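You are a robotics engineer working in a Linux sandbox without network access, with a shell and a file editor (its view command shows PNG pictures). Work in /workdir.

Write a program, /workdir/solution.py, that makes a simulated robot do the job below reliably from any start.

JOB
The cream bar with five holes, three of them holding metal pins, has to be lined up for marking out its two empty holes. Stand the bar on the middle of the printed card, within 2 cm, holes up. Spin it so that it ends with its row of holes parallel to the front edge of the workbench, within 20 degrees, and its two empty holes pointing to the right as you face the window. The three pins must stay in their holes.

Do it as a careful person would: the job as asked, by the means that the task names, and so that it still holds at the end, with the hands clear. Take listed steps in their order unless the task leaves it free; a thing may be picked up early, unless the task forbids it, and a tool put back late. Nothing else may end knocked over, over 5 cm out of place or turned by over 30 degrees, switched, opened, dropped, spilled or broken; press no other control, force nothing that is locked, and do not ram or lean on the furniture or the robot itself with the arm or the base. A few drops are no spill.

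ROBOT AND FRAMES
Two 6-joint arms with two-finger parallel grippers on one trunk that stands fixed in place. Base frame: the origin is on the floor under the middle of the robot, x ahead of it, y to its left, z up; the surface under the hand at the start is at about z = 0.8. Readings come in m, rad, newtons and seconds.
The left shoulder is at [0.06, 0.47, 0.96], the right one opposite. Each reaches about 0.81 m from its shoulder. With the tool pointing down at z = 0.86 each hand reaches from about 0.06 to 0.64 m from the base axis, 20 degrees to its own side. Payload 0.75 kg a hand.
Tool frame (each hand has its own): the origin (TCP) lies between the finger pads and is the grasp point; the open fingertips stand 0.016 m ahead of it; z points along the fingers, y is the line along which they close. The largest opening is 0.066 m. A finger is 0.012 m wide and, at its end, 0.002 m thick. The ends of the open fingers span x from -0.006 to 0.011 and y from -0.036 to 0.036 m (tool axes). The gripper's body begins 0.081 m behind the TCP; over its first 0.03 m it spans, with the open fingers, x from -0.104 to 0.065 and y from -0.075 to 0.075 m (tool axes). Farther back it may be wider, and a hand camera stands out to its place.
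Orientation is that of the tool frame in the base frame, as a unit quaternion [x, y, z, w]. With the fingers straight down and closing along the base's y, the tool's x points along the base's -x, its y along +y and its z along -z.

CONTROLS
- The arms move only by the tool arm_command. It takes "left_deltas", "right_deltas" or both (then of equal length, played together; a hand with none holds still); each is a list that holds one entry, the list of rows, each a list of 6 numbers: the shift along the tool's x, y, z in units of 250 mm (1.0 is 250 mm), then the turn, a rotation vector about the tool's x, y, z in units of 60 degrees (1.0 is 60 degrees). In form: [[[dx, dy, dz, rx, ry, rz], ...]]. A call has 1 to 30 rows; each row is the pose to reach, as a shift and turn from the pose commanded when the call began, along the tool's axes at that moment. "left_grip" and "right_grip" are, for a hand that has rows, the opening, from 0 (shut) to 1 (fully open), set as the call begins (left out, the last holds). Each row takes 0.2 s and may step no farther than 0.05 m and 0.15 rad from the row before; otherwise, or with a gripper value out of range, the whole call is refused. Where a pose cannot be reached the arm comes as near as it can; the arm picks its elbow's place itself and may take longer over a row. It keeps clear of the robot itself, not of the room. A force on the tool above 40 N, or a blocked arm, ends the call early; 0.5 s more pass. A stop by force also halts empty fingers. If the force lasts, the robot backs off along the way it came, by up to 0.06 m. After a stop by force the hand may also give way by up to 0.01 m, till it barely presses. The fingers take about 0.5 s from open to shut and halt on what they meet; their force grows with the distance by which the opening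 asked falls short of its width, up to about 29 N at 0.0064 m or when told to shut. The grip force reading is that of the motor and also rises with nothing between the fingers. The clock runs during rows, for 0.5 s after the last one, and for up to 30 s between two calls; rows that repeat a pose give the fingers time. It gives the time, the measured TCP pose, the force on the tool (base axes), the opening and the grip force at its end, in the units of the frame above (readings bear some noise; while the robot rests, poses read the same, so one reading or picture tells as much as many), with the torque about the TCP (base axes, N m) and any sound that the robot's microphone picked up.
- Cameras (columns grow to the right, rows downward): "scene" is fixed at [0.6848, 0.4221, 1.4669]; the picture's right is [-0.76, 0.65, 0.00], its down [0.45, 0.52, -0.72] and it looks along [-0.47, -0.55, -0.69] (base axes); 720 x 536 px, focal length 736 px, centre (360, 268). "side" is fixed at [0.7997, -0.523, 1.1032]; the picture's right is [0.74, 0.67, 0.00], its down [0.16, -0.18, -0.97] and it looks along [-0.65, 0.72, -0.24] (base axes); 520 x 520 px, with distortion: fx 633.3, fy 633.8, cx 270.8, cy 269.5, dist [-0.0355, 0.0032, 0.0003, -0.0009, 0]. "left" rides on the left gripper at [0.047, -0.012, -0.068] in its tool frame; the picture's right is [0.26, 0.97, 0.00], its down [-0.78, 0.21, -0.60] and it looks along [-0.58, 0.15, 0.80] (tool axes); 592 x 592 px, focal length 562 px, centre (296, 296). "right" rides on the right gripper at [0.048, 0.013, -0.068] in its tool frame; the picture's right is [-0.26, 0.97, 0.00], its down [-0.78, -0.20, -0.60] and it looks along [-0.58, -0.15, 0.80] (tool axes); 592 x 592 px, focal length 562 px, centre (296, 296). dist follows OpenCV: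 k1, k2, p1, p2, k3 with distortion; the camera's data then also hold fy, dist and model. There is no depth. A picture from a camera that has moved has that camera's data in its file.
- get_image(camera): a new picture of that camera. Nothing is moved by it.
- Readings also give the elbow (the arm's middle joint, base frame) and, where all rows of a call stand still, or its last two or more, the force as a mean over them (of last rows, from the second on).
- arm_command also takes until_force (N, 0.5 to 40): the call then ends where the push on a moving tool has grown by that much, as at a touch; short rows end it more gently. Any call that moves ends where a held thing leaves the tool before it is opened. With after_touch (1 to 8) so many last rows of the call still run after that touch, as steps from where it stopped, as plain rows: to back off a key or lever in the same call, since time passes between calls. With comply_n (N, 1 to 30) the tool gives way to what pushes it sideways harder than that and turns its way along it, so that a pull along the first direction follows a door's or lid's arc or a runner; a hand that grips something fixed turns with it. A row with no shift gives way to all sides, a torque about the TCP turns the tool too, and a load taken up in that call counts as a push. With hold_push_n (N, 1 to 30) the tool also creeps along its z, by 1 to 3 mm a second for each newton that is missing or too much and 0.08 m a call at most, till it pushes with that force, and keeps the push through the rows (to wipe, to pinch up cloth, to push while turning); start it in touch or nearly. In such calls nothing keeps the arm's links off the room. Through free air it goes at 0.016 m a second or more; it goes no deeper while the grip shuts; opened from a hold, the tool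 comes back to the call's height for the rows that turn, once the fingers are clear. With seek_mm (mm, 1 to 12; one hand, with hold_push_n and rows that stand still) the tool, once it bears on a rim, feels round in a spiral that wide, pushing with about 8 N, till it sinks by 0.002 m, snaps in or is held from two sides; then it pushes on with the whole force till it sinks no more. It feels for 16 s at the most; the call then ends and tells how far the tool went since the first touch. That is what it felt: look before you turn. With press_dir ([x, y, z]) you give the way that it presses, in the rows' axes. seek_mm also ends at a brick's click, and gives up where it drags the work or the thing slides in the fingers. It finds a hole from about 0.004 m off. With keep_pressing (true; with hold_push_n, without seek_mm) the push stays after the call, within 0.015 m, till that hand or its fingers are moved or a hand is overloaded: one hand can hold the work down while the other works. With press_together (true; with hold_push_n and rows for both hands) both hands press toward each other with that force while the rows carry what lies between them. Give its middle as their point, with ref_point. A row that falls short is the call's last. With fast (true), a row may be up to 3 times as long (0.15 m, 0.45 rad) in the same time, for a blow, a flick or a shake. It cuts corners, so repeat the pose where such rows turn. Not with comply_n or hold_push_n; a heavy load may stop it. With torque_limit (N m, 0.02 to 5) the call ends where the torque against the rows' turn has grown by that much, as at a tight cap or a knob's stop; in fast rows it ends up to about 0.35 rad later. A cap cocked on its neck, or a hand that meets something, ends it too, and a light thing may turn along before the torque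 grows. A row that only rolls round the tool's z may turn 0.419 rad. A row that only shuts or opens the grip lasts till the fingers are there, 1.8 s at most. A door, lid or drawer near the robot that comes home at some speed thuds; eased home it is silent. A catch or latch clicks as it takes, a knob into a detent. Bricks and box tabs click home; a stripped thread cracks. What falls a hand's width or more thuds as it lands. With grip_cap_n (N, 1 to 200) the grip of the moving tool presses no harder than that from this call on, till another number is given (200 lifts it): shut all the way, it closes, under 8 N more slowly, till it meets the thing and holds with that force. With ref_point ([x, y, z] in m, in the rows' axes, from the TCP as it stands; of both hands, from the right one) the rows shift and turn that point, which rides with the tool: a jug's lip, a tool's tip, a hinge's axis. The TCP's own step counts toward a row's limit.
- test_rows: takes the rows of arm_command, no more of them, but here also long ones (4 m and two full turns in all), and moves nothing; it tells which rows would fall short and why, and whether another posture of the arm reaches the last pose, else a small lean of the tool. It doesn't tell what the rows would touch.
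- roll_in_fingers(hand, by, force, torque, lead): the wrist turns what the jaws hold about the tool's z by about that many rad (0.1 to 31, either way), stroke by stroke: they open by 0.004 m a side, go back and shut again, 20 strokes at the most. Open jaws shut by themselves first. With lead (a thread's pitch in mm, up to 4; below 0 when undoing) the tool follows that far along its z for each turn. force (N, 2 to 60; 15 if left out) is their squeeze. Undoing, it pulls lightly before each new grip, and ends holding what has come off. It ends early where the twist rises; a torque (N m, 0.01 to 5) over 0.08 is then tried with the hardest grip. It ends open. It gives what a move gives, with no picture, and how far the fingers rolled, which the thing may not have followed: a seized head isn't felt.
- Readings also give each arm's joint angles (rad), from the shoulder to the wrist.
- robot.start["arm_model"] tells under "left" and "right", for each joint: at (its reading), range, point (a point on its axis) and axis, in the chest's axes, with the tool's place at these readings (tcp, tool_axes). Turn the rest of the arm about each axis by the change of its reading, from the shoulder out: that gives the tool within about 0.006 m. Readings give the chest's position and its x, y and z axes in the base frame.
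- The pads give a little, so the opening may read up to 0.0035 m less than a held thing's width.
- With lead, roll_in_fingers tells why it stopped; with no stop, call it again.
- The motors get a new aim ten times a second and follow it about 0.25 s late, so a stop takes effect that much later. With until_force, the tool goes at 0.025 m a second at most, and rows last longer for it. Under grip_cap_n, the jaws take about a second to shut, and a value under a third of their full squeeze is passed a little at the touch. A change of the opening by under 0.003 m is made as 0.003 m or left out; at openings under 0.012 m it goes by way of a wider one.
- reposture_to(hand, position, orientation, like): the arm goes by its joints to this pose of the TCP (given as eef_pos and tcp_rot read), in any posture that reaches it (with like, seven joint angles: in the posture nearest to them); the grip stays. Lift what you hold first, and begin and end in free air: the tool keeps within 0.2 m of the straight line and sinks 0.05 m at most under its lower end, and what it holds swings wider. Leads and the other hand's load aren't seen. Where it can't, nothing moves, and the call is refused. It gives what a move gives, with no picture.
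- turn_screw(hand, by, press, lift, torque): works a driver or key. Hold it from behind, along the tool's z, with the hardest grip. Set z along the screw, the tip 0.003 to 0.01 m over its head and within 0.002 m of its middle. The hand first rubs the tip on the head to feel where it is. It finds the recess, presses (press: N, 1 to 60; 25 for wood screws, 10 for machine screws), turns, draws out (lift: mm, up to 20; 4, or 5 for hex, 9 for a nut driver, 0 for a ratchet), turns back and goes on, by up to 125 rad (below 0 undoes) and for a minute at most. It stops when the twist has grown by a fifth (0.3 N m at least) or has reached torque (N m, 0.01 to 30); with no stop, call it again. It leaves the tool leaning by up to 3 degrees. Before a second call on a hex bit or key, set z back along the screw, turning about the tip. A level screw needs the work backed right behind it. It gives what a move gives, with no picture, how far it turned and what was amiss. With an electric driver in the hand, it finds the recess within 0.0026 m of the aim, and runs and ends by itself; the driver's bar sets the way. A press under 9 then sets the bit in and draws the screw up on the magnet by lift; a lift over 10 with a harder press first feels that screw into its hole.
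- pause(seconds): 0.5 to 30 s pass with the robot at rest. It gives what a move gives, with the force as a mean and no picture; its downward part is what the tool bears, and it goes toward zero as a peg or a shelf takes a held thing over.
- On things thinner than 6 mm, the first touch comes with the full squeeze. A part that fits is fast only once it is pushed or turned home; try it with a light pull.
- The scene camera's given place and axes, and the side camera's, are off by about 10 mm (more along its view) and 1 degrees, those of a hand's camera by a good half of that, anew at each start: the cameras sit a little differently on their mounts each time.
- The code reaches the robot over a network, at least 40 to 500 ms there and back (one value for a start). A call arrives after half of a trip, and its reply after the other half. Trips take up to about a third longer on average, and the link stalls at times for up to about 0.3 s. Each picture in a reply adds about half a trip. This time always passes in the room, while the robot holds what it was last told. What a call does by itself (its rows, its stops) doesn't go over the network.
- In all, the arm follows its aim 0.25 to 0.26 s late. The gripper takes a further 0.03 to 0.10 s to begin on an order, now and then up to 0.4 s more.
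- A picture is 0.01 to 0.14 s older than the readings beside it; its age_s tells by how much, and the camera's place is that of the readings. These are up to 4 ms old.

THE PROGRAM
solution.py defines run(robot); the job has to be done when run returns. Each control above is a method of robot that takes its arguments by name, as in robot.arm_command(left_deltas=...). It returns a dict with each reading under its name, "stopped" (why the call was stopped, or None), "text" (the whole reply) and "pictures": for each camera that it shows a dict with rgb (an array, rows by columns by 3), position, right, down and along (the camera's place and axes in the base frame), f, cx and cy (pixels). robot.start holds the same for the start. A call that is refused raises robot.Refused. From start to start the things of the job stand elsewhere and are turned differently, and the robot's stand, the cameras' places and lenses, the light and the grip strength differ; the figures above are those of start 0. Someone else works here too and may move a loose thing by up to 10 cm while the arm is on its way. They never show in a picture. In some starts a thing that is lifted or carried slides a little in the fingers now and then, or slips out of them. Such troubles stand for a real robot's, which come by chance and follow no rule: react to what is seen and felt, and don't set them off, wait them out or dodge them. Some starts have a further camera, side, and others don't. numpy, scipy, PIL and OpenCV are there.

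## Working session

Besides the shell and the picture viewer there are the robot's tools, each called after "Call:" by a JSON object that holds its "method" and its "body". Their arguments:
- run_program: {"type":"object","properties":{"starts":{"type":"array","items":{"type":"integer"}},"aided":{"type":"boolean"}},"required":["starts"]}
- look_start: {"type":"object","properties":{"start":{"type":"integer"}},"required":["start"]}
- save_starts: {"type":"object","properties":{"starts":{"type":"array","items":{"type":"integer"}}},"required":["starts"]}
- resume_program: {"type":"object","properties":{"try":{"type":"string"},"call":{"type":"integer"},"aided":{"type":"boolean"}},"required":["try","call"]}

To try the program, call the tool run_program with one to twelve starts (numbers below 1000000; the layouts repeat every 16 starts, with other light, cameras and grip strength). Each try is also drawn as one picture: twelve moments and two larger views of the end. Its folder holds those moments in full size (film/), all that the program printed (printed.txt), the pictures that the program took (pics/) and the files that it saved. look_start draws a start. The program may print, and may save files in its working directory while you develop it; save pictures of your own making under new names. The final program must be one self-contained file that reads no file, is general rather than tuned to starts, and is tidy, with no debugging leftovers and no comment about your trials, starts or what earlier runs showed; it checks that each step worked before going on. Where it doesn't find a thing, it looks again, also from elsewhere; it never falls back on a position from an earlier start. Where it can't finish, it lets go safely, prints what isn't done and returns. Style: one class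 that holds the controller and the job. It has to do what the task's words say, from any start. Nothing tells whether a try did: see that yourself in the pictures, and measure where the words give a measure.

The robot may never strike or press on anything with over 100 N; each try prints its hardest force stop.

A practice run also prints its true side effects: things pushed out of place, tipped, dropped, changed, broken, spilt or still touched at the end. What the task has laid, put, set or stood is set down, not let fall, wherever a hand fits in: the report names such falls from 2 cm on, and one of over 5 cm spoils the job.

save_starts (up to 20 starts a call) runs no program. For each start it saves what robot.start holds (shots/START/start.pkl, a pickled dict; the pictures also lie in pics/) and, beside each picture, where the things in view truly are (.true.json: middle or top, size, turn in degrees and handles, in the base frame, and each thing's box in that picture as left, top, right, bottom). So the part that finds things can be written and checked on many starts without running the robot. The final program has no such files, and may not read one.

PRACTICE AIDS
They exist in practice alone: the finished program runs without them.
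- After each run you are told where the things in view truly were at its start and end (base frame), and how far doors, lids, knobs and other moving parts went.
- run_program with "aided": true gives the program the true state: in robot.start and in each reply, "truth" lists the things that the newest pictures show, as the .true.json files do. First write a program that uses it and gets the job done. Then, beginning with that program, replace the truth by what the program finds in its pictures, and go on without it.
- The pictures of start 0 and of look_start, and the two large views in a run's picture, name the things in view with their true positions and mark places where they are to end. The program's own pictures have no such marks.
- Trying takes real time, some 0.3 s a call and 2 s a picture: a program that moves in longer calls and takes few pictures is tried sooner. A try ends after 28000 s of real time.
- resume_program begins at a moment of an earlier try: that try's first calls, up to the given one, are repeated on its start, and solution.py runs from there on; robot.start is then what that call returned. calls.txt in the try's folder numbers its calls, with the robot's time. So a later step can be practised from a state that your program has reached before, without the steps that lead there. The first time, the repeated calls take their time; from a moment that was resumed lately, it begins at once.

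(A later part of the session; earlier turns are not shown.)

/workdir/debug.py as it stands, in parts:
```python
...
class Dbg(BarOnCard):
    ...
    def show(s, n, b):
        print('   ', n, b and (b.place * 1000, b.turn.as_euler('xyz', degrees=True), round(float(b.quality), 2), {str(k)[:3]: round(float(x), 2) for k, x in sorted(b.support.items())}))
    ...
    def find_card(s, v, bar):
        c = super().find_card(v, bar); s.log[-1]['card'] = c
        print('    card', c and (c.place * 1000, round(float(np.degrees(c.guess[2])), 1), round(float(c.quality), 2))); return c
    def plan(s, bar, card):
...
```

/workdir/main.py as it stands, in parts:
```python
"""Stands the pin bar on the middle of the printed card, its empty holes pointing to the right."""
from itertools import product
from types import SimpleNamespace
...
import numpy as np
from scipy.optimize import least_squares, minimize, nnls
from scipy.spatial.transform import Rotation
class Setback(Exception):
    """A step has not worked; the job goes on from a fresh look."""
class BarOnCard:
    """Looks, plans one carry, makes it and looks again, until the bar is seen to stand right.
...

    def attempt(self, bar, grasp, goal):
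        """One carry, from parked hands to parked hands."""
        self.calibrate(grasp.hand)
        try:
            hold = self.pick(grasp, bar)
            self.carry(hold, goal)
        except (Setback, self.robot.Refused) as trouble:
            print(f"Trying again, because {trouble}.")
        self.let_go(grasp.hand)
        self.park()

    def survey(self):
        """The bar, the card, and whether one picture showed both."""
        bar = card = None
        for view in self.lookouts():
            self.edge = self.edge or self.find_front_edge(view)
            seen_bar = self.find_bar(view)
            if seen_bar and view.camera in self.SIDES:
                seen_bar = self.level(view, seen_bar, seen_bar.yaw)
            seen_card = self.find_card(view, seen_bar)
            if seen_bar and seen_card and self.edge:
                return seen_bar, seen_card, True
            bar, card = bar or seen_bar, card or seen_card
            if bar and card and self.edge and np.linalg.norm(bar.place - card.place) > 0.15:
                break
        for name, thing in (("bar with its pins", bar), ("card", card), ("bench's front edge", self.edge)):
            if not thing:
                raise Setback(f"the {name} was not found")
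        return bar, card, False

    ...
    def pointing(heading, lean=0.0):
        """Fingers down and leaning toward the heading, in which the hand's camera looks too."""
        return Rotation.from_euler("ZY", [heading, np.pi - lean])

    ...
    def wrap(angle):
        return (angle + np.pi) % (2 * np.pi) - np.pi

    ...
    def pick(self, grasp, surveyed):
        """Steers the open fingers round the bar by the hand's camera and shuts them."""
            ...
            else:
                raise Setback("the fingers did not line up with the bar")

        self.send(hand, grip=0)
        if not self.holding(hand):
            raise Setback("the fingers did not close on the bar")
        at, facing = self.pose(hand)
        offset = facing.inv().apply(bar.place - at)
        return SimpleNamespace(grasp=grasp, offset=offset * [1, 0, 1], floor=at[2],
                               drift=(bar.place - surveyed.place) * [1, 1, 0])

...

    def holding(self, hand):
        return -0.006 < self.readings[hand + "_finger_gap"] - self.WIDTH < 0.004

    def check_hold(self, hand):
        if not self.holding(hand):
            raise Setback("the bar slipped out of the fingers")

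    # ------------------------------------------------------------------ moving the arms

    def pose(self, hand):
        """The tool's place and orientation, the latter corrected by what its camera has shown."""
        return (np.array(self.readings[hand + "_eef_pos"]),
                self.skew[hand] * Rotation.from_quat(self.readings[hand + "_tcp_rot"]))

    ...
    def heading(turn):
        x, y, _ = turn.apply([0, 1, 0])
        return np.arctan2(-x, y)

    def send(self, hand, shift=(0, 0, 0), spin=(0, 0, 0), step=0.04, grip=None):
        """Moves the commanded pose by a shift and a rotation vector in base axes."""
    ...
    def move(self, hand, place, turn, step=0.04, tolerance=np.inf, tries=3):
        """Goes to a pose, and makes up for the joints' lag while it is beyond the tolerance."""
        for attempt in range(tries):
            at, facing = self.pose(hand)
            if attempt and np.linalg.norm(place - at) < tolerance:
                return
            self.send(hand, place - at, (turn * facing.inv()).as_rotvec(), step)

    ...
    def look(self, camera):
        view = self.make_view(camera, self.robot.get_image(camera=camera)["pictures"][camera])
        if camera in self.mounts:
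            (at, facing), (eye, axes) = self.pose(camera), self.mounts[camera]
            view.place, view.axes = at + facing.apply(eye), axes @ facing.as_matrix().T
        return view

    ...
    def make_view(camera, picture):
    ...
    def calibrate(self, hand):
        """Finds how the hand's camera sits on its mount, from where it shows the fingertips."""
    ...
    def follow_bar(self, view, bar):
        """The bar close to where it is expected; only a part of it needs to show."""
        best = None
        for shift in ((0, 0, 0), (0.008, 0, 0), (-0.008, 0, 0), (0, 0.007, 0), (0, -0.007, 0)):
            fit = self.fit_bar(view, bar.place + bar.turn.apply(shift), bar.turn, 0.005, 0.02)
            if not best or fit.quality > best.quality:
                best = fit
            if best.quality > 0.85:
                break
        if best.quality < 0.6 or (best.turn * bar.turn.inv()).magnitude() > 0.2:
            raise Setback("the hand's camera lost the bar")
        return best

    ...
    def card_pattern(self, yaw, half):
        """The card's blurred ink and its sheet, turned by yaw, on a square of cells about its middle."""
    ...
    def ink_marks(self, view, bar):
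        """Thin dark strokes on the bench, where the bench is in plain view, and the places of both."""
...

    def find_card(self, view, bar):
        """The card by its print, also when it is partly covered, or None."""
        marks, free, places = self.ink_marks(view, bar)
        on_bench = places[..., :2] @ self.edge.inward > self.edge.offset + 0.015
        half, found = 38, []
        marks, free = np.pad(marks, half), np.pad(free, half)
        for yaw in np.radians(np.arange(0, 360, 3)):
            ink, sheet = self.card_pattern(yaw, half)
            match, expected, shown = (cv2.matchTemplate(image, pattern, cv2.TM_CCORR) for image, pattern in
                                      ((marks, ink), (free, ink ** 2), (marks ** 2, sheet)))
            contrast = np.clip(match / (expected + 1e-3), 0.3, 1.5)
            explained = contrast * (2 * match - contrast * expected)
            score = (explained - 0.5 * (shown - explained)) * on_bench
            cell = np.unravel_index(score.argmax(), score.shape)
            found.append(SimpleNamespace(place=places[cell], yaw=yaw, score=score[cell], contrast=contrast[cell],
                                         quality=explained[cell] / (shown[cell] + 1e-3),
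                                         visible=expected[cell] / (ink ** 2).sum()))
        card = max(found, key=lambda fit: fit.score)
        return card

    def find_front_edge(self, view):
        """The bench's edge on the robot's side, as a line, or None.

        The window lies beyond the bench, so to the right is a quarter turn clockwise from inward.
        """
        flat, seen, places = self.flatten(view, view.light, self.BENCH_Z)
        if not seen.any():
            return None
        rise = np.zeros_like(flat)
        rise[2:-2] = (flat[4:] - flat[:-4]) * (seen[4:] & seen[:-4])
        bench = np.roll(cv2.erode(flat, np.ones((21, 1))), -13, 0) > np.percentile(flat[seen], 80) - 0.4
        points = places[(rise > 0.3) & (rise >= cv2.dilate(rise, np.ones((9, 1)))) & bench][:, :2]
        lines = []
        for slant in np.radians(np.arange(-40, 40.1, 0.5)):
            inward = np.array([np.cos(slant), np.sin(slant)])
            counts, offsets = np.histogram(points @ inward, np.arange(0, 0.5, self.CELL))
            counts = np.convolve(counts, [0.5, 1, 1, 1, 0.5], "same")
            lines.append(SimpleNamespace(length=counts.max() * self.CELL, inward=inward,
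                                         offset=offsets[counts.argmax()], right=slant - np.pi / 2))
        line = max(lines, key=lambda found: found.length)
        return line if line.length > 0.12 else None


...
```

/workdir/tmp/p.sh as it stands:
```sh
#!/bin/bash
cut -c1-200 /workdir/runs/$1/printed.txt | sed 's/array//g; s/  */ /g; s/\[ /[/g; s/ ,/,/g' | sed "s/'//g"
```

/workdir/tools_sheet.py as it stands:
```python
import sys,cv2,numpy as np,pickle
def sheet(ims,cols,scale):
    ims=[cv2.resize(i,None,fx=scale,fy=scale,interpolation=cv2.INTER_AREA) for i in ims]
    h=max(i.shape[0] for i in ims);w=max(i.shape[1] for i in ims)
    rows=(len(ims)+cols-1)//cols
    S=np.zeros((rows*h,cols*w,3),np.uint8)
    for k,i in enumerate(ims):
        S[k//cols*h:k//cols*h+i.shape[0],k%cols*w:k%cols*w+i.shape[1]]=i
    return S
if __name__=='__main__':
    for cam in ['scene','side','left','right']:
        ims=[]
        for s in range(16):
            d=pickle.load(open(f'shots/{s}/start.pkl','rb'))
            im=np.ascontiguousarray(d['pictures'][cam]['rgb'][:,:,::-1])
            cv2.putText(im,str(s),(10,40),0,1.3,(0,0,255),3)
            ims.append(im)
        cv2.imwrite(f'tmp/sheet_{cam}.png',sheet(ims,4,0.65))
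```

View /workdir/tmp/a.png

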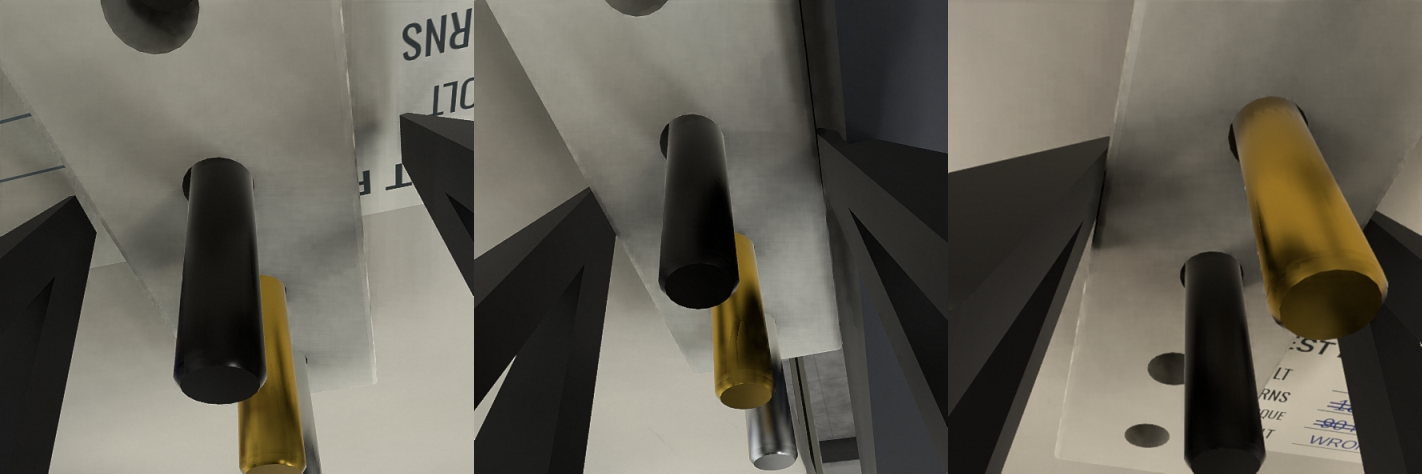

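```bash
cd /workdir; python - <<'E'
s=open('main.py').read()
def rep(a,b):
    global s
    assert s.count(a)==1,a
    s=s.replace(a,b)
def between(a,b,new):
    global s
    i=s.index(a);j=s.index(b,i)
    s=s[:i]+new+s[j:]
rep('from itertools import product','from contextlib import suppress\nfrom itertools import product')
rep('from scipy.optimize import least_squares, minimize, nnls','from scipy.optimize import least_squares')
between('    def attempt(self, bar','    def survey(','''    def attempt(self, bar, grasp, goal):
        """One carry, after which the hand is empty and clear whatever has happened."""
        self.calibrate(grasp.hand)
        hold = None
        try:
            hold = self.pick(grasp, bar)
            self.carry(hold, goal)
        except (Setback, self.robot.Refused) as trouble:
            print(f"Trying again, because {trouble}.")
        self.let_go(grasp.hand, hold)

''')
rep('seen_card = self.find_card(view, seen_bar)\n            if seen_bar and seen_card and self.edge:','seen_card = self.edge and self.find_card(view, seen_bar)\n            if seen_bar and seen_card:')
rep('if bar and card and self.edge and np.linalg','if bar and card and np.linalg')
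rep('(("bar with its pins", bar), ("card", card), ("bench\'s front edge", self.edge))','(("bench\'s front edge", self.edge), ("bar with its pins", bar), ("card", card))')
between('        return SimpleNamespace(grasp=grasp, offset=offset','    def holding(','''        return SimpleNamespace(grasp=grasp, offset=offset * [1, 0, 1], floor=at[2], slid=0.0,
                               drift=(bar.place - surveyed.place) * [1, 1, 0])

    def carry(self, hold, goal):
        """Takes the bar low over the bench, in short stretches, to just above the goal."""
        hand = hold.grasp.hand
        turn = self.pointing(goal.yaw + hold.grasp.facing, hold.grasp.lean)

        def destination():
            return (goal.place + hold.drift - turn.apply(hold.offset)) * [1, 1, 0]

        self.lift(hold)
        start, facing = self.pose(hand)
        start[2], heading = 0, self.heading(facing)
        spin = self.heading(turn) - heading
        stretches = int(max(np.linalg.norm(destination() - start) / 0.04, abs(spin) / 0.3)) + 1
        for share in np.arange(1, stretches + 1) / stretches:
            before = self.pose(hand)[0]
            place = start + share * (destination() - start) + (hold.floor + self.CARRY_HEIGHT) * self.UP
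            self.move(hand, place, self.pointing(heading + share * spin, hold.grasp.lean), 0.02)
            self.check_hold(hold)
            if np.linalg.norm((place - self.pose(hand)[0])[:2]) > 0.025:
                self.send(hand, (before - place) * [1, 1, 0], step=0.02)
                raise Setback("the arm could not follow its path")
        for _ in range(3):
            error = destination() - self.pose(hand)[0] * [1, 1, 0]
            if np.linalg.norm(error) < 0.003:
                break
            self.send(hand, error, step=0.01)
            self.check_hold(hold)

    def lift(self, hold):
        """Raises the bar, then eases the command that friction has let run ahead of the hand."""
        hand = hold.grasp.hand
        for _ in range(6):
            missing = hold.floor + self.CARRY_HEIGHT - self.pose(hand)[0][2]
            if missing < 0.004:
                self.send(hand, -0.008 * self.UP)
                self.check_hold(hold)
                return
            self.send(hand, (missing + 0.003) * self.UP, step=0.008)
        raise Setback("the bar did not lift")

    def check_hold(self, hold):
        """Feels that the bar is still held, and sees where it now lies between the fingers."""
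        hand = hold.grasp.hand
        if not self.holding(hand):
            raise Setback("the bar slipped out of the fingers")
        at, facing = self.pose(hand)
        expected = SimpleNamespace(place=at + facing.apply(hold.offset),
                                   turn=facing * self.pointing(hold.grasp.facing, hold.grasp.lean).inv())
        bar = self.follow_bar(self.look(hand), expected)
        sunk = expected.place[2] - bar.place[2]
        hold.offset = facing.inv().apply(bar.place - at) * [1, 0, 1]
        hold.floor += sunk
        hold.slid += sunk
        if hold.slid > 0.007:
            raise Setback("the bar slid too far down the fingers")

    def set_down(self, hold):
        """Lowers the held bar until the hand no longer follows its command, then eases off."""
        hand, stalled = hold.grasp.hand, 0.0
        self.send(hand, -0.02 * self.UP, step=0.007)
        for _ in range(16):
            if not self.holding(hand):
                return
            before = self.pose(hand)[0][2]
            self.send(hand, -0.007 * self.UP, step=0.007)
            height = self.pose(hand)[0][2]
            stalled = stalled + 0.007 if before - height < 0.002 else 0.0
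            if stalled > (0.01 if height < hold.floor + 0.008 else 0.025):
                break
        self.send(hand, (stalled + 0.004) * self.UP, step=0.01)

    def let_go(self, hand, hold):
        """Sets down what the hand holds, opens it and draws it up clear of the pins."""
        if hold and self.holding(hand):
            with suppress(Setback):
                self.set_down(hold)
        for _ in range(3):
            if self.readings[hand + "_finger_gap"] < 0.06:
                with suppress(Setback):
                    self.send(hand, grip=1)
        for height, step in ((0.09, 0.015), (0.17, 0.04)):
            at, facing = self.pose(hand)
            if at[2] < self.BENCH_Z + height:
                self.move(hand, [*at[:2], self.BENCH_Z + height + 0.02], facing, step)

''')
rep("for shift in ((0, 0, 0), (0.008, 0, 0), (-0.008, 0, 0), (0, 0.007, 0), (0, -0.007, 0)):","for shift in np.vstack([np.zeros(3), -0.008 * np.eye(3)[::-1], 0.008 * np.eye(3)[:2]]):")
between('    def find_card(self, view, bar):','    def find_front_edge(','''    def find_card(self, view, bar):
        """The card by its print, or None. Where this camera last saw it, less of it needs to show."""
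        marks, free, places = self.ink_marks(view, bar)
        on_bench = places[..., :2] @ self.edge.inward > self.edge.offset + 0.01
        last = self.cards.get(view.camera)
        same_place = last and np.linalg.norm((places - last.place)[..., :2], axis=-1) < 0.005
        half, fits = 38, []
        marks, free = np.pad(marks, half), np.pad(free, half)
        for yaw in np.radians(np.arange(0, 360, 3)):
            ink, sheet = self.card_pattern(yaw, half)
            match, expected, shown = (cv2.matchTemplate(image, pattern, cv2.TM_CCORR) for image, pattern in
                                      ((marks, ink), (free, ink ** 2), (marks ** 2, sheet)))
            contrast = np.clip(match / (expected + 1e-3), 0.3, 1.5)
            explained = contrast * (2 * match - contrast * expected)
            known = same_place * (abs(self.wrap(yaw - last.yaw)) < 0.06) if last else np.zeros_like(on_bench)
            score = (explained - 0.5 * (shown - explained)) * on_bench * (1 + 0.25 * known)
            cell = np.unravel_index(score.argmax(), score.shape)
            fits.append(SimpleNamespace(place=places[cell], yaw=yaw, score=score[cell], known=known[cell],
                                        quality=explained[cell] / (shown[cell] + 1e-3),
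                                        visible=expected[cell] / (ink ** 2).sum()))
        card = max(fits, key=lambda fit: fit.score)
        self.dbg = card
        if card.quality < 0.7 or card.visible < (0.04 if card.known else 0.15):
            return None
        if not card.known:
            self.cards[view.camera] = card
        return card

''')
open('main.py','w').write(s)
d=open('debug.py').read()
d=d.replace("print('    card', c and (c.place * 1000, round(float(np.degrees(c.guess[2])), 1), round(float(c.quality), 2))); return c","k = s.dbg; print('    card', 'OK' if c else 'REJECTED', k.place * 1000, f'yaw {np.degrees(k.yaw):.0f} score {k.score:.2f} q {k.quality:.2f} vis {k.visible:.2f} known {k.known}'); return c")
d=d.replace("""            return f"bar {b.get('centre')} y{b.get('yaw')} t{b.get('tilt')}\"""","""            c = T.get('test card', {})
            return f"bar {b.get('centre')} y{b.get('yaw')} t{b.get('tilt')} card {c.get('centre', [])[:2]} {c.get('yaw')}\"""")
open('debug.py','w').write(d)
E
cat main.py debug.py > solution.py; cat > tmp/t3.py <<'E'
import pickle,sys,numpy as np
sys.path.insert(0,'.')
from main import *
np.set_printoptions(precision=1,suppress=True,linewidth=150)
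L=pickle.load(open(f'runs/{sys.argv[1]}/log.pkl','rb'))
V=BarOnCard(SimpleNamespace(start=None))
for i,l in enumerate(L):
    if 'card' not in l: continue
    v=V.make_view(l['camera'],l['pic']);v.place,v.axes=l['place'],l['axes']
    V.edge=V.edge or V.find_front_edge(v)
    c=V.find_card(v,l['bar']);k=V.dbg
    print(i,l['camera'],'OK' if c else 'REJ',k.place*1000,f'yaw {np.degrees(k.yaw):.0f} score {k.score:.2f} q {k.quality:.2f} vis {k.visible:.2f} known {k.known}')
E
python tmp/t3.py 010_start0
```

```text
0 scene OK [450.  -78.  799.4] yaw 0 score 40.46 q 0.92 vis 1.00 known False
6 scene OK [450.  -78.  799.5] yaw 0 score 49.11 q 0.91 vis 1.00 known True
12 scene OK [450.  -78.  799.6] yaw 0 score 19.52 q 0.93 vis 0.30 known True
18 scene OK [450. -78. 800.] yaw 0 score 46.52 q 0.89 vis 1.00 known True
19 side OK [458. -86. 800.] yaw 0 score 8.76 q 0.92 vis 1.00 known False
20 right OK [470. -86. 800.] yaw 357 score 36.99 q 0.93 vis 1.00 known False
21 left REJ [240. -24. 800.] yaw 96 score 0.00 q 0.29 vis 0.00 known False
22 right OK [474. -84. 800.] yaw 357 score 33.98 q 0.86 vis 1.00 known True
23 left REJ [516. -52. 800.] yaw 342 score 0.00 q 0.11 vis 0.00 known False
24 right OK [466. -86. 800.] yaw 357 score 53.45 q 0.89 vis 1.00 known True
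25 left REJ [468. -74. 800.] yaw 0 score 0.00 q 0.23 vis 0.00 known False
26 right REJ [474. -86. 800.] yaw 357 score 0.12 q 0.97 vis 0.00 known True
27 left REJ [704.  54. 800.] yaw 348 score 0.00 q 0.05 vis 0.00 known False
```

Call:
{"method": "run_program", "body": {"starts": [1,2,3,4,5,6], "aided": true}}

```text
start 1: the program crashed; ended at 27 s after 17 calls; force stops 0; side effects: pin rack is still touched; picture: runs/011_start1/film.png
truly, at the start (base frame, m): pin rack middle [0.45, 0.1, 0.811], turned -30.0 degrees; test card middle [0.439, -0.053, 0.8], turned -46.0 degrees; dowel pin middle [0.402, 0.128, 0.831], turned -30.0 degrees; dowel pin middle [0.426, 0.114, 0.831], turned -30.0 degrees; dowel pin middle [0.45, 0.1, 0.831], turned -30.0 degrees
truly, at the end (base frame, m): pin rack middle [0.447, 0.105, 0.828], turned -30.0 degrees; test card middle [0.439, -0.053, 0.8], turned -46.0 degrees; dowel pin middle [0.447, 0.104, 0.848], turned -30.0 degrees; dowel pin middle [0.423, 0.118, 0.849], turned -30.0 degrees; dowel pin middle [0.399, 0.132, 0.85], turned -30.0 degrees; parts bin middle [0.782, -0.061, 0.838], turned -92.0 degrees; silver housing bushing middle [0.57, -0.73, 0.829], slid to 0.0 (shut 0.0, open 0.012); bearing housing middle [0.57, -0.73, 0.812], turned -90.0 degrees
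truly, parts that move: silver housing bushing slides from 0 (shut) to 12 (open) mm: 0 at the start, 0 to 0 on the way, 0 at the end; vise release button slides from 0 (shut) to 6 (open) mm: -0 at the start, -0 to -0 on the way, -0 at the end
l d[-3.9  3.5 -4.2] -> [443.7 104.8 818. ] gap 65.9 Fz 6.9 bar [0.45, 0.1, 0.811] y-30.0 t0 card [0.439, -0.053] -46.0  
  look 3 left bar [0.45, 0.1, 0.811] y-30.0 t0 card [0.439, -0.053] -46.0
    follow (array([450.5, 100.8, 822.5]), array([ -0.1,   0.6, -29.6]), 0.96, {'bla': 0.88, 'bra': 1.0, 'out': 1.0, 'rim': 0.97})
       innovation [1.3 0.2 0.8] [-0.1  0.6  0.3]
  19.2 pick l d[ 0.7 -0.5  4.1] -> [441.9 106.1 820.8] gap 65.9 Fz 1.0 bar [0.45, 0.1, 0.811] y-30.0 t0 card [0.439, -0.053] -46.0  
  look 4 left bar [0.45, 0.1, 0.811] y-30.0 t0 card [0.439, -0.053] -46.0
    follow (array([450. , 100.4, 822.5]), array([ -0. ,   0. , -29.9]), 1.0, {'bla': 1.0, 'bra': 1.0, 'rim': 1.0})
       innovation [-0.2 -0.6 -0.1] [-0.  0.  0.]
  21.6 pick l d[0 0 0] -> [442.1 105.9 821. ] gap 43.7 Fz 1.0 bar [0.451, 0.101, 0.811] y-30.0 t0 card [0.439, -0.053] -46.0  
  23.1 lift l d[ 0.  0. 18.] -> [439.3 108.8 824.2] gap 43.7 Fz -7.2 bar [0.448, 0.104, 0.814] y-30.0 t1 card [0.439, -0.053] -46.0  
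  24.4 lift l d[ 0.   0.  14.8] -> [436.7 111.6 827.4] gap 43.7 Fz -12.5 bar [0.445, 0.106, 0.817] y-30.0 t3 card [0.439, -0.053] -46.0  
  25.7 lift l d[ 0.   0.  11.6] -> [436.9 111.7 837.8] gap 43.7 Fz -11.4 bar [0.445, 0.106, 0.827] y-30.0 t3 card [0.439, -0.053] -46.0  
  26.7 lift l d[-0. -0. -8.] -> [438.7 110.1 838.4] gap 43.7 Fz -5.9 bar [0.447, 0.105, 0.828] y-30.0 t2 card [0.439, -0.053] -46.0  
Traceback (most recent call last):
  File "solution.py", line 760, in run
    try: j.run()
         ~~~~~^^
  File "solution.py", line 68, in run
    self.attempt(bar, *self.plan(bar, card))
    ~~~~~~~~~~~~^^^^^^^^^^^^^^^^^^^^^^^^^^^^
  File "solution.py", line 79, in attempt
    self.carry(hold, goal)
    ~~~~~~~~~~^^^^^^^^^^^^
  File "solution.py", line 228, in carry
    self.lift(hold)
    ~~~~~~~~~^^^^^^
  File "solution.py", line 255, in lift
    self.check_hold(hold)
    ~~~~~~~~~~~~~~~^^^^^^
  File "solution.py", line 309, in check_hold
    if not self.holding(hand):
           ~~~~~~~~~~~~^^^^^^
  File "solution.py", line 306, in holding
    return -0.006 < self.readings[hand + "_finger_gap"] - self.WIDTH < 0.004
                                  ~~~~~^~~~~~~~~~~~~~~
TypeError: unsupported operand type(s) for +: 'types.SimpleNamespace' and 'str'

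start 2: the program crashed; ended at 20 s after 14 calls; force stops 0; side effects: pin rack is still touched; picture: runs/011_start2/film.png
truly, at the start (base frame, m): pin rack middle [0.4, 0.05, 0.811], turned -30.0 degrees; test card middle [0.311, -0.215, 0.8], turned 19.0 degrees; dowel pin middle [0.352, 0.078, 0.831], turned -30.0 degrees; dowel pin middle [0.376, 0.064, 0.831], turned -30.0 degrees; dowel pin middle [0.4, 0.05, 0.831], turned -30.0 degrees
truly, at the end (base frame, m): pin rack middle [0.396, 0.054, 0.823], turned -30.0 degrees; test card middle [0.311, -0.215, 0.8], turned 19.0 degrees; dowel pin middle [0.396, 0.054, 0.843], turned -30.0 degrees; dowel pin middle [0.372, 0.068, 0.843], turned -29.0 degrees; dowel pin middle [0.347, 0.082, 0.844], turned -29.0 degrees; parts bin middle [0.732, -0.111, 0.838], turned -92.0 degrees; vise release button middle [0.815, 0.027, 0.848], slid to -0.0 (shut 0.0, open 0.006); medium bolt middle [0.652, -0.577, 0.807], turned -8.0 degrees; parts bin middle [0.664, -0.59, 0.838], turned -90.0 degrees; short bolt middle [0.671, -0.58, 0.814], turned -139.0 degrees
truly, parts that move: vise release button slides from 0 (shut) to 6 (open) mm: -0 at the start, -0 to -0 on the way, -0 at the end
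38.1 -80.2] -> [393.9  57.9 853.9] gap 66.0 Fz -0.2 bar [0.4, 0.05, 0.811] y-30.0 t0 card [0.311, -0.215] 19.0  
  look 2 left bar [0.4, 0.05, 0.811] y-30.0 t0 card [0.311, -0.215] 19.0
    follow (array([402.2,  55.7, 821.2]), array([ -0.1,  -0.2, -31.7]), 0.99, {'bla': 1.0, 'bra': 1.0, 'out': 1.0, 'rim': 0.95})
       innovation [1.8 0.5 0.9] [-0.1 -0.2 -0.2]
  13.8 pick l d[  2.2   1.6 -33.3] -> [397.6  56.9 821.4] gap 66.0 Fz 3.5 bar [0.4, 0.05, 0.811] y-30.0 t0 card [0.311, -0.215] 19.0  
  look 3 left bar [0.4, 0.05, 0.811] y-30.0 t0 card [0.311, -0.215] 19.0
    follow (array([402.4,  55.4, 821.5]), array([ -0.1,   0.5, -31.6]), 0.97, {'bla': 1.0, 'bra': 1.0, 'out': 1.0, 'rim': 0.88})
       innovation [ 0.5 -0.2  0.3] [-0.1  0.5 -0. ]
  15.8 pick l d[0 0 0] -> [397.2  58.  819.2] gap 43.8 Fz 5.7 bar [0.4, 0.05, 0.811] y-30.0 t0 card [0.311, -0.215] 19.0  
  17.0 lift l d[ 0.  0. 18.] -> [394.2  61.9 821.8] gap 44.4 Fz -5.4 bar [0.396, 0.054, 0.811] y-30.0 t0 card [0.311, -0.215] 19.0  
  18.0 lift l d[ 0.   0.  15.4] -> [392.8  63.6 827.1] gap 43.8 Fz -10.8 bar [0.395, 0.056, 0.816] y-30.0 t1 card [0.311, -0.215] 19.0  
  18.9 lift l d[ 0.   0.  10.1] -> [392.6  63.9 834. ] gap 43.8 Fz -11.2 bar [0.394, 0.056, 0.823] y-30.0 t1 card [0.311, -0.215] 19.0  
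  19.7 lift l d[-0. -0. -8.] -> [393.8  62.2 834.1] gap 43.8 Fz -6.1 bar [0.396, 0.054, 0.823] y-30.0 t1 card [0.311, -0.215] 19.0  
Traceback (most recent call last):
  File "solution.py", line 760, in run
    try: j.run()
         ~~~~~^^
  File "solution.py", line 68, in run
    self.attempt(bar, *self.plan(bar, card))
    ~~~~~~~~~~~~^^^^^^^^^^^^^^^^^^^^^^^^^^^^
  File "solution.py", line 79, in attempt
    self.carry(hold, goal)
    ~~~~~~~~~~^^^^^^^^^^^^
  File "solution.py", line 228, in carry
    self.lift(hold)
    ~~~~~~~~~^^^^^^
  File "solution.py", line 255, in lift
    self.check_hold(hold)
    ~~~~~~~~~~~~~~~^^^^^^
  File "solution.py", line 309, in check_hold
    if not self.holding(hand):
           ~~~~~~~~~~~~^^^^^^
  File "solution.py", line 306, in holding
    return -0.006 < self.readings[hand + "_finger_gap"] - self.WIDTH < 0.004
                                  ~~~~~^~~~~~~~~~~~~~~
TypeError: unsupported operand type(s) for +: 'types.SimpleNamespace' and 'str'

start 3: the program ran to its end; ended at 103 s after 76 calls; force stops 0; side effects: none; picture: runs/011_start3/film.png
truly, at the start (base frame, m): pin rack middle [0.45, 0.15, 0.811], turned -30.0 degrees; test card middle [0.465, -0.015, 0.8], turned -90.0 degrees; dowel pin middle [0.402, 0.178, 0.831], turned -30.0 degrees; dowel pin middle [0.426, 0.164, 0.831], turned -30.0 degrees; dowel pin middle [0.45, 0.15, 0.831], turned -30.0 degrees
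truly, at the end (base frame, m): pin rack middle [0.45, 0.15, 0.811], turned -30.0 degrees; test card middle [0.465, -0.015, 0.8], turned -90.0 degrees; dowel pin middle [0.402, 0.178, 0.831], turned -30.0 degrees; dowel pin middle [0.426, 0.164, 0.831], turned -30.0 degrees; dowel pin middle [0.45, 0.15, 0.831], turned -30.0 degrees; silver housing bushing middle [0.57, -0.68, 0.829], slid to 0.0 (shut 0.0, open 0.012); bearing housing middle [0.57, -0.68, 0.812], turned -90.0 degrees; medium bolt middle [0.693, -0.451, 0.807], turned -76.0 degrees
truly, parts that move: vise release button slides from 0 (shut) to 6 (open) mm: -0 at the start, -0 to -0 on the way, -0 at the end; silver housing bushing slides from 0 (shut) to 12 (open) mm: 0 at the start, 0 to 0 on the way, 0 at the end
.89 vis 1.00 known True
PLAN left 0 26 [486.  -8. 822.] -90
  88.9 pick l d[  82.3 -236.5 -121.7] -> [383.5 218.6 915.2] gap 66.0 Fz 1.0 bar [0.45, 0.15, 0.811] y-30.0 t0 card [0.465, -0.015] -90.0  
  look 24 left bar [0.45, 0.15, 0.811] y-30.0 t0 card [0.465, -0.015] -90.0
    find None
  90.5 pick l d[-46.7  17.9  13.8] -> [340.1 231.1 922.5] gap 66.0 Fz -3.5 bar [0.45, 0.15, 0.811] y-30.0 t0 card [0.465, -0.015] -90.0  
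  look 25 left bar [0.45, 0.15, 0.811] y-30.0 t0 card [0.465, -0.015] -90.0
    find None
Trying again, because the hand's camera did not find the bar.
  92.0 let_go l d[ 0.   0.  67.5] -> [335.8 234.8 981.6] gap 66.0 Fz -9.3 bar [0.45, 0.15, 0.811] y-30.0 t0 card [0.465, -0.015] -90.0  
  93.7 park l d[-35.8 215.2  48.4] -> [ 299.6  445.  1029.1] gap 66.0 Fz -9.0 bar [0.45, 0.15, 0.811] y-30.0 t0 card [0.465, -0.015] -90.0  
  look 26 scene bar [0.45, 0.15, 0.811] y-30.0 t0 card [0.465, -0.015] -90.0
    find (array([471.7, 157.6, 821.6]), array([  0.1,  -0.3, -30.3]), 0.94, {'bla': 0.92, 'bra': 0.86, 'inn': 1.0, 'out': 1.0, 'rim': 0.9})
    card OK [486.   -8.  799.6] yaw 270 score 10.57 q 0.89 vis 1.00 known True
PLAN left 0 26 [486.  -8. 822.] -90
  97.9 pick l d[  81.5 -234.4 -120.3] -> [382.9 220.  918. ] gap 66.0 Fz -0.3 bar [0.45, 0.15, 0.811] y-30.0 t0 card [0.465, -0.015] -90.0  
  98.6 pick l d[-1.8 -9.4 -9.2] -> [382.6 209.  909.3] gap 66.0 Fz 1.0 bar [0.45, 0.15, 0.811] y-30.0 t0 card [0.465, -0.015] -90.0  
  look 27 left bar [0.45, 0.15, 0.811] y-30.0 t0 card [0.465, -0.015] -90.0
    find None
  100.1 pick l d[-45.8  27.5  19.7] -> [341.  232.4 921.5] gap 66.0 Fz -3.2 bar [0.45, 0.15, 0.811] y-30.0 t0 card [0.465, -0.015] -90.0  
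  look 28 left bar [0.45, 0.15, 0.811] y-30.0 t0 card [0.465, -0.015] -90.0
    find None
Trying again, because the hand's camera did not find the bar.
  101.6 let_go l d[ 0.   0.  68.5] -> [336.7 236.1 985.6] gap 66.0 Fz -9.4 bar [0.45, 0.15, 0.811] y-30.0 t0 card [0.465, -0.015] -90.0  
  103.3 park l d[-36.7 213.9  44.4] -> [ 297.5  446.  1026.5] gap 66.0 Fz -9.5 bar [0.45, 0.15, 0.811] y-30.0 t0 card [0.465, -0.015] -90.0  
  look 29 scene bar [0.45, 0.15, 0.811] y-30.0 t0 card [0.465, -0.015] -90.0
    find (array([471.7, 157.6, 821.6]), array([  0.1,  -0.2, -30.3]), 0.94, {'bla': 0.92, 'bra': 0.86, 'inn': 1.0, 'out': 1.0, 'rim': 0.9})
    card OK [486.   -8.  799.6] yaw 270 score 10.57 q 0.89 vis 1.00 known True
Not done: the bar still stands 166 mm from the card's middle, 60 degrees off.

start 4: the program crashed; ended at 25 s after 23 calls; force stops 0; side effects: pin rack is still touched; picture: runs/011_start4/film.png
truly, at the start (base frame, m): pin rack middle [0.45, 0.15, 0.811], turned -30.0 degrees; test card middle [0.348, -0.019, 0.8], turned -133.0 degrees; dowel pin middle [0.402, 0.178, 0.831], turned -30.0 degrees; dowel pin middle [0.426, 0.164, 0.831], turned -30.0 degrees; dowel pin middle [0.45, 0.15, 0.831], turned -30.0 degrees
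truly, at the end (base frame, m): pin rack middle [0.446, 0.153, 0.823], turned -30.0 degrees; test card middle [0.348, -0.019, 0.8], turned -133.0 degrees; dowel pin middle [0.447, 0.152, 0.843], turned -30.0 degrees; dowel pin middle [0.423, 0.166, 0.844], turned -30.0 degrees; dowel pin middle [0.398, 0.18, 0.845], turned -30.0 degrees; parts bin middle [0.782, -0.011, 0.838], turned -92.0 degrees; bearing housing middle [0.57, -0.68, 0.812], turned -90.0 degrees; vise release button middle [0.866, 0.127, 0.848], slid to -0.0 (shut 0.0, open 0.006); medium bolt middle [0.693, -0.451, 0.807], turned -76.0 degrees
truly, parts that move: vise release button slides from 0 (shut) to 6 (open) mm: -0 at the start, -0 to -0 on the way, -0 at the end
49.7 815.5] gap 66.0 Fz -2.2 bar [0.45, 0.15, 0.811] y-30.0 t0 card [0.348, -0.019] -133.0  
  19.1 pick l d[ 1.5 -0.9  4.7] -> [440.6 150.5 817.4] gap 66.0 Fz -2.2 bar [0.45, 0.15, 0.811] y-30.0 t0 card [0.348, -0.019] -133.0  
  look 5 left bar [0.45, 0.15, 0.811] y-30.0 t0 card [0.348, -0.019] -133.0
    follow (array([449.2, 145.2, 820.5]), array([ -0.1,  -0. , -29.7]), 0.94, {'bla': 1.0, 'bra': 0.92, 'out': 1.0, 'rim': 0.85})
       innovation [ 0.1 -0.1 -0.2] [-0.1 -0.  -0.1]
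  20.1 pick l d[ 2.5 -1.8  2.6] -> [443.7 148.4 821.5] gap 66.0 Fz -1.2 bar [0.45, 0.15, 0.811] y-30.0 t0 card [0.348, -0.019] -133.0  
  look 6 left bar [0.45, 0.15, 0.811] y-30.0 t0 card [0.348, -0.019] -133.0
    follow (array([449.1, 145.5, 820.4]), array([  0.1,  -0.1, -29.5]), 0.96, {'bla': 1.0, 'bra': 1.0, 'out': 1.0, 'rim': 0.85})
       innovation [-0.2  0.2 -0.1] [ 0.1 -0.1  0. ]
  21.8 pick l d[0 0 0] -> [444.9 148.  822.5] gap 43.6 Fz 0.1 bar [0.45, 0.15, 0.811] y-30.0 t0 card [0.348, -0.019] -133.0  
  23.0 lift l d[ 0.  0. 18.] -> [441.  150.8 825. ] gap 43.6 Fz -10.5 bar [0.446, 0.153, 0.814] y-30.0 t2 card [0.348, -0.019] -133.0  
  24.0 lift l d[ 0.   0.  15.5] -> [439.8 151.9 834.1] gap 43.6 Fz -13.2 bar [0.445, 0.154, 0.823] y-30.0 t2 card [0.348, -0.019] -133.0  
  24.8 lift l d[-0. -0. -8.] -> [441.2 150.7 834.7] gap 43.6 Fz -6.5 bar [0.446, 0.153, 0.823] y-30.0 t2 card [0.348, -0.019] -133.0  
Traceback (most recent call last):
  File "solution.py", line 760, in run
    try: j.run()
         ~~~~~^^
  File "solution.py", line 68, in run
    self.attempt(bar, *self.plan(bar, card))
    ~~~~~~~~~~~~^^^^^^^^^^^^^^^^^^^^^^^^^^^^
  File "solution.py", line 79, in attempt
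    self.carry(hold, goal)
    ~~~~~~~~~~^^^^^^^^^^^^
  File "solution.py", line 228, in carry
    self.lift(hold)
    ~~~~~~~~~^^^^^^
  File "solution.py", line 255, in lift
    self.check_hold(hold)
    ~~~~~~~~~~~~~~~^^^^^^
  File "solution.py", line 309, in check_hold
    if not self.holding(hand):
           ~~~~~~~~~~~~^^^^^^
  File "solution.py", line 306, in holding
    return -0.006 < self.readings[hand + "_finger_gap"] - self.WIDTH < 0.004
                                  ~~~~~^~~~~~~~~~~~~~~
TypeError: unsupported operand type(s) for +: 'types.SimpleNamespace' and 'str'

start 5: the program crashed; ended at 21 s after 16 calls; force stops 0; side effects: pin rack is still touched; picture: runs/011_start5/film.png
truly, at the start (base frame, m): pin rack middle [0.45, 0.1, 0.811], turned -30.0 degrees; test card middle [0.325, -0.171, 0.8], turned 12.0 degrees; dowel pin middle [0.402, 0.128, 0.831], turned -30.0 degrees; dowel pin middle [0.426, 0.114, 0.831], turned -30.0 degrees; dowel pin middle [0.45, 0.1, 0.831], turned -30.0 degrees
truly, at the end (base frame, m): pin rack middle [0.443, 0.106, 0.811], turned -30.0 degrees; test card middle [0.325, -0.171, 0.8], turned 12.0 degrees; dowel pin middle [0.443, 0.106, 0.831], turned -30.0 degrees; dowel pin middle [0.419, 0.12, 0.831], turned -29.0 degrees; dowel pin middle [0.395, 0.134, 0.831], turned -30.0 degrees
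0.45, 0.1, 0.811] y-30.0 t0 card [0.325, -0.171] 12.0
    follow (array([452.2, 106.1, 820.3]), array([  0.1,  -0.2, -28.6]), 0.96, {'bla': 1.0, 'bra': 1.0, 'out': 1.0, 'rim': 0.83})
       innovation [ 1.2 -2.7  0.9] [ 0.1 -0.2 -0.1]
  14.8 pick l d[ -1.4  -1.3 -30.4] -> [447.8 109.8 825.9] gap 65.9 Fz 5.7 bar [0.45, 0.1, 0.811] y-30.0 t0 card [0.325, -0.171] 12.0  
  15.6 pick l d[-1.9 -0.4 -6.1] -> [445.8 110.  819.5] gap 65.9 Fz 5.0 bar [0.45, 0.1, 0.811] y-30.0 t0 card [0.325, -0.171] 12.0  
  look 3 left bar [0.45, 0.1, 0.811] y-30.0 t0 card [0.325, -0.171] 12.0
    follow (array([452.7, 106.2, 820.6]), array([ -0.1,   0.4, -28.4]), 0.95, {'bla': 1.0, 'bra': 1.0, 'out': 1.0, 'rim': 0.81})
       innovation [0.5 0.4 0.3] [-0.1  0.4  0.1]
  17.2 pick l d[0 0 0] -> [445.5 109.9 818.2] gap 43.7 Fz 5.1 bar [0.45, 0.1, 0.811] y-30.0 t0 card [0.325, -0.171] 12.0  
  18.4 lift l d[ 0.  0. 18.] -> [441.4 113.5 819.3] gap 43.7 Fz -5.9 bar [0.446, 0.104, 0.812] y-30.0 t1 card [0.325, -0.171] 12.0  
  19.5 lift l d[ 0.   0.  16.9] -> [439.5 115.5 825. ] gap 43.7 Fz -10.6 bar [0.444, 0.106, 0.818] y-30.0 t2 card [0.325, -0.171] 12.0  
  20.5 lift l d[ 0.   0.  11.2] -> [439.  115.9 832.4] gap 43.7 Fz -12.3 bar [0.443, 0.106, 0.825] y-30.0 t3 card [0.325, -0.171] 12.0  
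  21.2 lift l d[-0. -0. -8.] -> [440.2 114.6 835.3] gap 43.5 Fz -0.1 bar [0.443, 0.106, 0.811] y-30.0 t0 card [0.325, -0.171] 12.0  
Traceback (most recent call last):
  File "solution.py", line 760, in run
    try: j.run()
         ~~~~~^^
  File "solution.py", line 68, in run
    self.attempt(bar, *self.plan(bar, card))
    ~~~~~~~~~~~~^^^^^^^^^^^^^^^^^^^^^^^^^^^^
  File "solution.py", line 79, in attempt
    self.carry(hold, goal)
    ~~~~~~~~~~^^^^^^^^^^^^
  File "solution.py", line 228, in carry
    self.lift(hold)
    ~~~~~~~~~^^^^^^
  File "solution.py", line 255, in lift
    self.check_hold(hold)
    ~~~~~~~~~~~~~~~^^^^^^
  File "solution.py", line 309, in check_hold
    if not self.holding(hand):
           ~~~~~~~~~~~~^^^^^^
  File "solution.py", line 306, in holding
    return -0.006 < self.readings[hand + "_finger_gap"] - self.WIDTH < 0.004
                                  ~~~~~^~~~~~~~~~~~~~~
TypeError: unsupported operand type(s) for +: 'types.SimpleNamespace' and 'str'

start 6: the program crashed; ended at 23 s after 16 calls; force stops 0; side effects: pin rack is still touched; picture: runs/011_start6/film.png
truly, at the start (base frame, m): pin rack middle [0.45, 0.15, 0.811], turned -30.0 degrees; test card middle [0.382, -0.044, 0.8], turned -90.0 degrees; dowel pin middle [0.402, 0.178, 0.831], turned -30.0 degrees; dowel pin middle [0.426, 0.164, 0.831], turned -30.0 degrees; dowel pin middle [0.45, 0.15, 0.831], turned -30.0 degrees
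truly, at the end (base frame, m): pin rack middle [0.444, 0.156, 0.829], turned -30.0 degrees; test card middle [0.382, -0.044, 0.8], turned -90.0 degrees; dowel pin middle [0.444, 0.155, 0.849], turned -30.0 degrees; dowel pin middle [0.42, 0.169, 0.85], turned -30.0 degrees; dowel pin middle [0.396, 0.183, 0.85], turned -30.0 degrees; parts bin middle [0.782, -0.011, 0.838], turned -92.0 degrees; silver housing bushing middle [0.57, -0.68, 0.829], slid to 0.0 (shut 0.0, open 0.012); bearing housing middle [0.57, -0.68, 0.812], turned -90.0 degrees; medium bolt middle [0.693, -0.451, 0.807], turned -76.0 degrees
truly, parts that move: silver housing bushing slides from 0 (shut) to 12 (open) mm: 0 at the start, 0 to 0 on the way, 0 at the end
30.0 t0 card [0.382, -0.044] -90.0
    follow (array([449.4, 150.5, 821.7]), array([ -0.4,  -0.6, -29.3]), 0.96, {'bla': 1.0, 'bra': 1.0, 'inn': 1.0, 'out': 1.0, 'rim': 0.78})
       innovation [ 1.  -1.5  1.8] [-0.4 -0.6 -0.1]
  15.3 pick l d[ -1.7   0.  -32.3] -> [447.5 151.6 827. ] gap 65.9 Fz 5.5 bar [0.45, 0.15, 0.811] y-30.0 t0 card [0.382, -0.044] -90.0  
  16.1 pick l d[-4.3  2.7 -4.8] -> [443.6 155.3 820.7] gap 65.9 Fz 5.9 bar [0.45, 0.15, 0.811] y-30.0 t0 card [0.382, -0.044] -90.0  
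  look 3 left bar [0.45, 0.15, 0.811] y-30.0 t0 card [0.382, -0.044] -90.0
    follow (array([450.2, 150.6, 822.3]), array([  0. ,   0.4, -29. ]), 0.96, {'bla': 1.0, 'bra': 1.0, 'out': 1.0, 'rim': 0.85})
       innovation [1.  0.2 0.7] [0.  0.4 0.2]
  18.1 pick l d[0 0 0] -> [443.4 155.5 820.3] gap 43.9 Fz 3.9 bar [0.45, 0.151, 0.811] y-30.0 t0 card [0.382, -0.044] -90.0  
  19.3 lift l d[ 0.  0. 18.] -> [439.5 158.7 820.4] gap 43.9 Fz -8.5 bar [0.446, 0.154, 0.811] y-30.0 t0 card [0.382, -0.044] -90.0  
  20.6 lift l d[ 0.   0.  17.9] -> [435.2 162.2 828.6] gap 43.9 Fz -12.3 bar [0.442, 0.158, 0.819] y-30.0 t1 card [0.382, -0.044] -90.0  
  21.6 lift l d[0.  0.  9.7] -> [435.7 161.7 838.2] gap 43.9 Fz -12.7 bar [0.443, 0.158, 0.829] y-30.0 t1 card [0.382, -0.044] -90.0  
  22.5 lift l d[-0. -0. -8.] -> [437.3 160.3 838.7] gap 43.9 Fz -5.2 bar [0.444, 0.156, 0.829] y-30.0 t0 card [0.382, -0.044] -90.0  
Traceback (most recent call last):
  File "solution.py", line 760, in run
    try: j.run()
         ~~~~~^^
  File "solution.py", line 68, in run
    self.attempt(bar, *self.plan(bar, card))
    ~~~~~~~~~~~~^^^^^^^^^^^^^^^^^^^^^^^^^^^^
  File "solution.py", line 79, in attempt
    self.carry(hold, goal)
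    ~~~~~~~~~~^^^^^^^^^^^^
  File "solution.py", line 228, in carry
    self.lift(hold)
    ~~~~~~~~~^^^^^^
  File "solution.py", line 255, in lift
    self.check_hold(hold)
    ~~~~~~~~~~~~~~~^^^^^^
  File "solution.py", line 309, in check_hold
    if not self.holding(hand):
           ~~~~~~~~~~~~^^^^^^
  File "solution.py", line 306, in holding
    return -0.006 < self.readings[hand + "_finger_gap"] - self.WIDTH < 0.004
                                  ~~~~~^~~~~~~~~~~~~~~
TypeError: unsupported operand type(s) for +: 'types.SimpleNamespace' and 'str'
```

```bash
cd /workdir; python - <<'E'
s=open('main.py').read()
old='''
    def check_hold(self, hand):
        if not self.holding(hand):
            raise Setback("the bar slipped out of the fingers")
'''
assert old in s
open('main.py','w').write(s.replace(old,''))
E
cat > tmp/l.py <<'E'
import pickle,cv2,numpy as np,sys
sys.path.insert(0,'/workdir')
from tools_sheet import sheet
L=pickle.load(open(f'/workdir/runs/{sys.argv[1]}/log.pkl','rb'))
ims=[]
for i in map(int,sys.argv[4:]):
    im=L[i]['pic']['rgb'][:,:,::-1].copy();cv2.putText(im,str(i),(10,30),0,0.9,(0,0,255),2);ims.append(im)
cv2.imwrite('/workdir/tmp/a.png',sheet(ims,int(sys.argv[2]),float(sys.argv[3])))
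E
tmp/p.sh 011_start3 | head -22; python tmp/l.py 011_start3 3 0.8 0 1 2
```

```text
 2.0 park l d[-62.8 241.9 -16.2] -> [302.2 447.6 1027.4] gap 66.0 Fz 5.7 bar [0.45, 0.15, 0.811] y-30.0 t0 card [0.465, -0.015] -90.0 
 4.4 park r d[-37.6 -342.6 3.1] -> [301.6 -446. 1028.1] gap 66.0 Fz 4.3 bar [0.45, 0.15, 0.811] y-30.0 t0 card [0.465, -0.015] -90.0 
 look 0 scene bar [0.45, 0.15, 0.811] y-30.0 t0 card [0.465, -0.015] -90.0
 find (([471.7, 157.6, 821.6]), ([0.1, -0.2, -30.3]), 0.94, {bla: 0.92, bra: 0.86, inn: 1.0, out: 1.0, rim: 0.9})
 card OK [486. -8. 799.6] yaw 270 score 8.45 q 0.89 vis 1.00 known False
PLAN left 0 26 [486. -8. 822.] -90
 mount [43. -7.5 -59.5]
 9.9 pick l d[79.9 -238.6 -118.2] -> [379.3 217. 913.5] gap 66.0 Fz 0.3 bar [0.45, 0.15, 0.811] y-30.0 t0 card [0.465, -0.015] -90.0 
 look 1 left bar [0.45, 0.15, 0.811] y-30.0 t0 card [0.465, -0.015] -90.0
 find None
 11.5 pick l d[-42.5 19.4 15.5] -> [341.9 231. 923. ] gap 66.0 Fz -2.9 bar [0.45, 0.15, 0.811] y-30.0 t0 card [0.465, -0.015] -90.0 
 look 2 left bar [0.45, 0.15, 0.811] y-30.0 t0 card [0.465, -0.015] -90.0
 find None
Trying again, because the hands camera did not find the bar.
 13.0 let_go l d[0. 0. 67.] -> [337. 234.9 982.8] gap 66.0 Fz -9.3 bar [0.45, 0.15, 0.811] y-30.0 t0 card [0.465, -0.015] -90.0 
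 14.7 park l d[-37. 215.1 47.2] -> [298.8 444.9 1032.4] gap 66.0 Fz -8.7 bar [0.45, 0.15, 0.811] y-30.0 t0 card [0.465, -0.015] -90.0 
 look 3 scene bar [0.45, 0.15, 0.811] y-30.0 t0 card [0.465, -0.015] -90.0
 find (([471.7, 157.6, 821.6]), ([0.1, -0.2, -30.3]), 0.94, {bla: 0.92, bra: 0.86, inn: 1.0, out: 1.0, rim: 0.9})
 card OK [486. -8. 799.6] yaw 270 score 10.59 q 0.89 vis 1.00 known True
PLAN left 0 26 [486. -8. 822.] -90
 20.4 pick l d[82.3 -234.3 -123.6] -> [382.7 221.3 910.2] gap 66.0 Fz -0.2 bar [0.45, 0.15, 0.811] y-30.0 t0 card [0.465, -0.015] -90.0 
 look 4 left bar [0.45, 0.15, 0.811] y-30.0 t0 card [0.465, -0.015] -90.0
```

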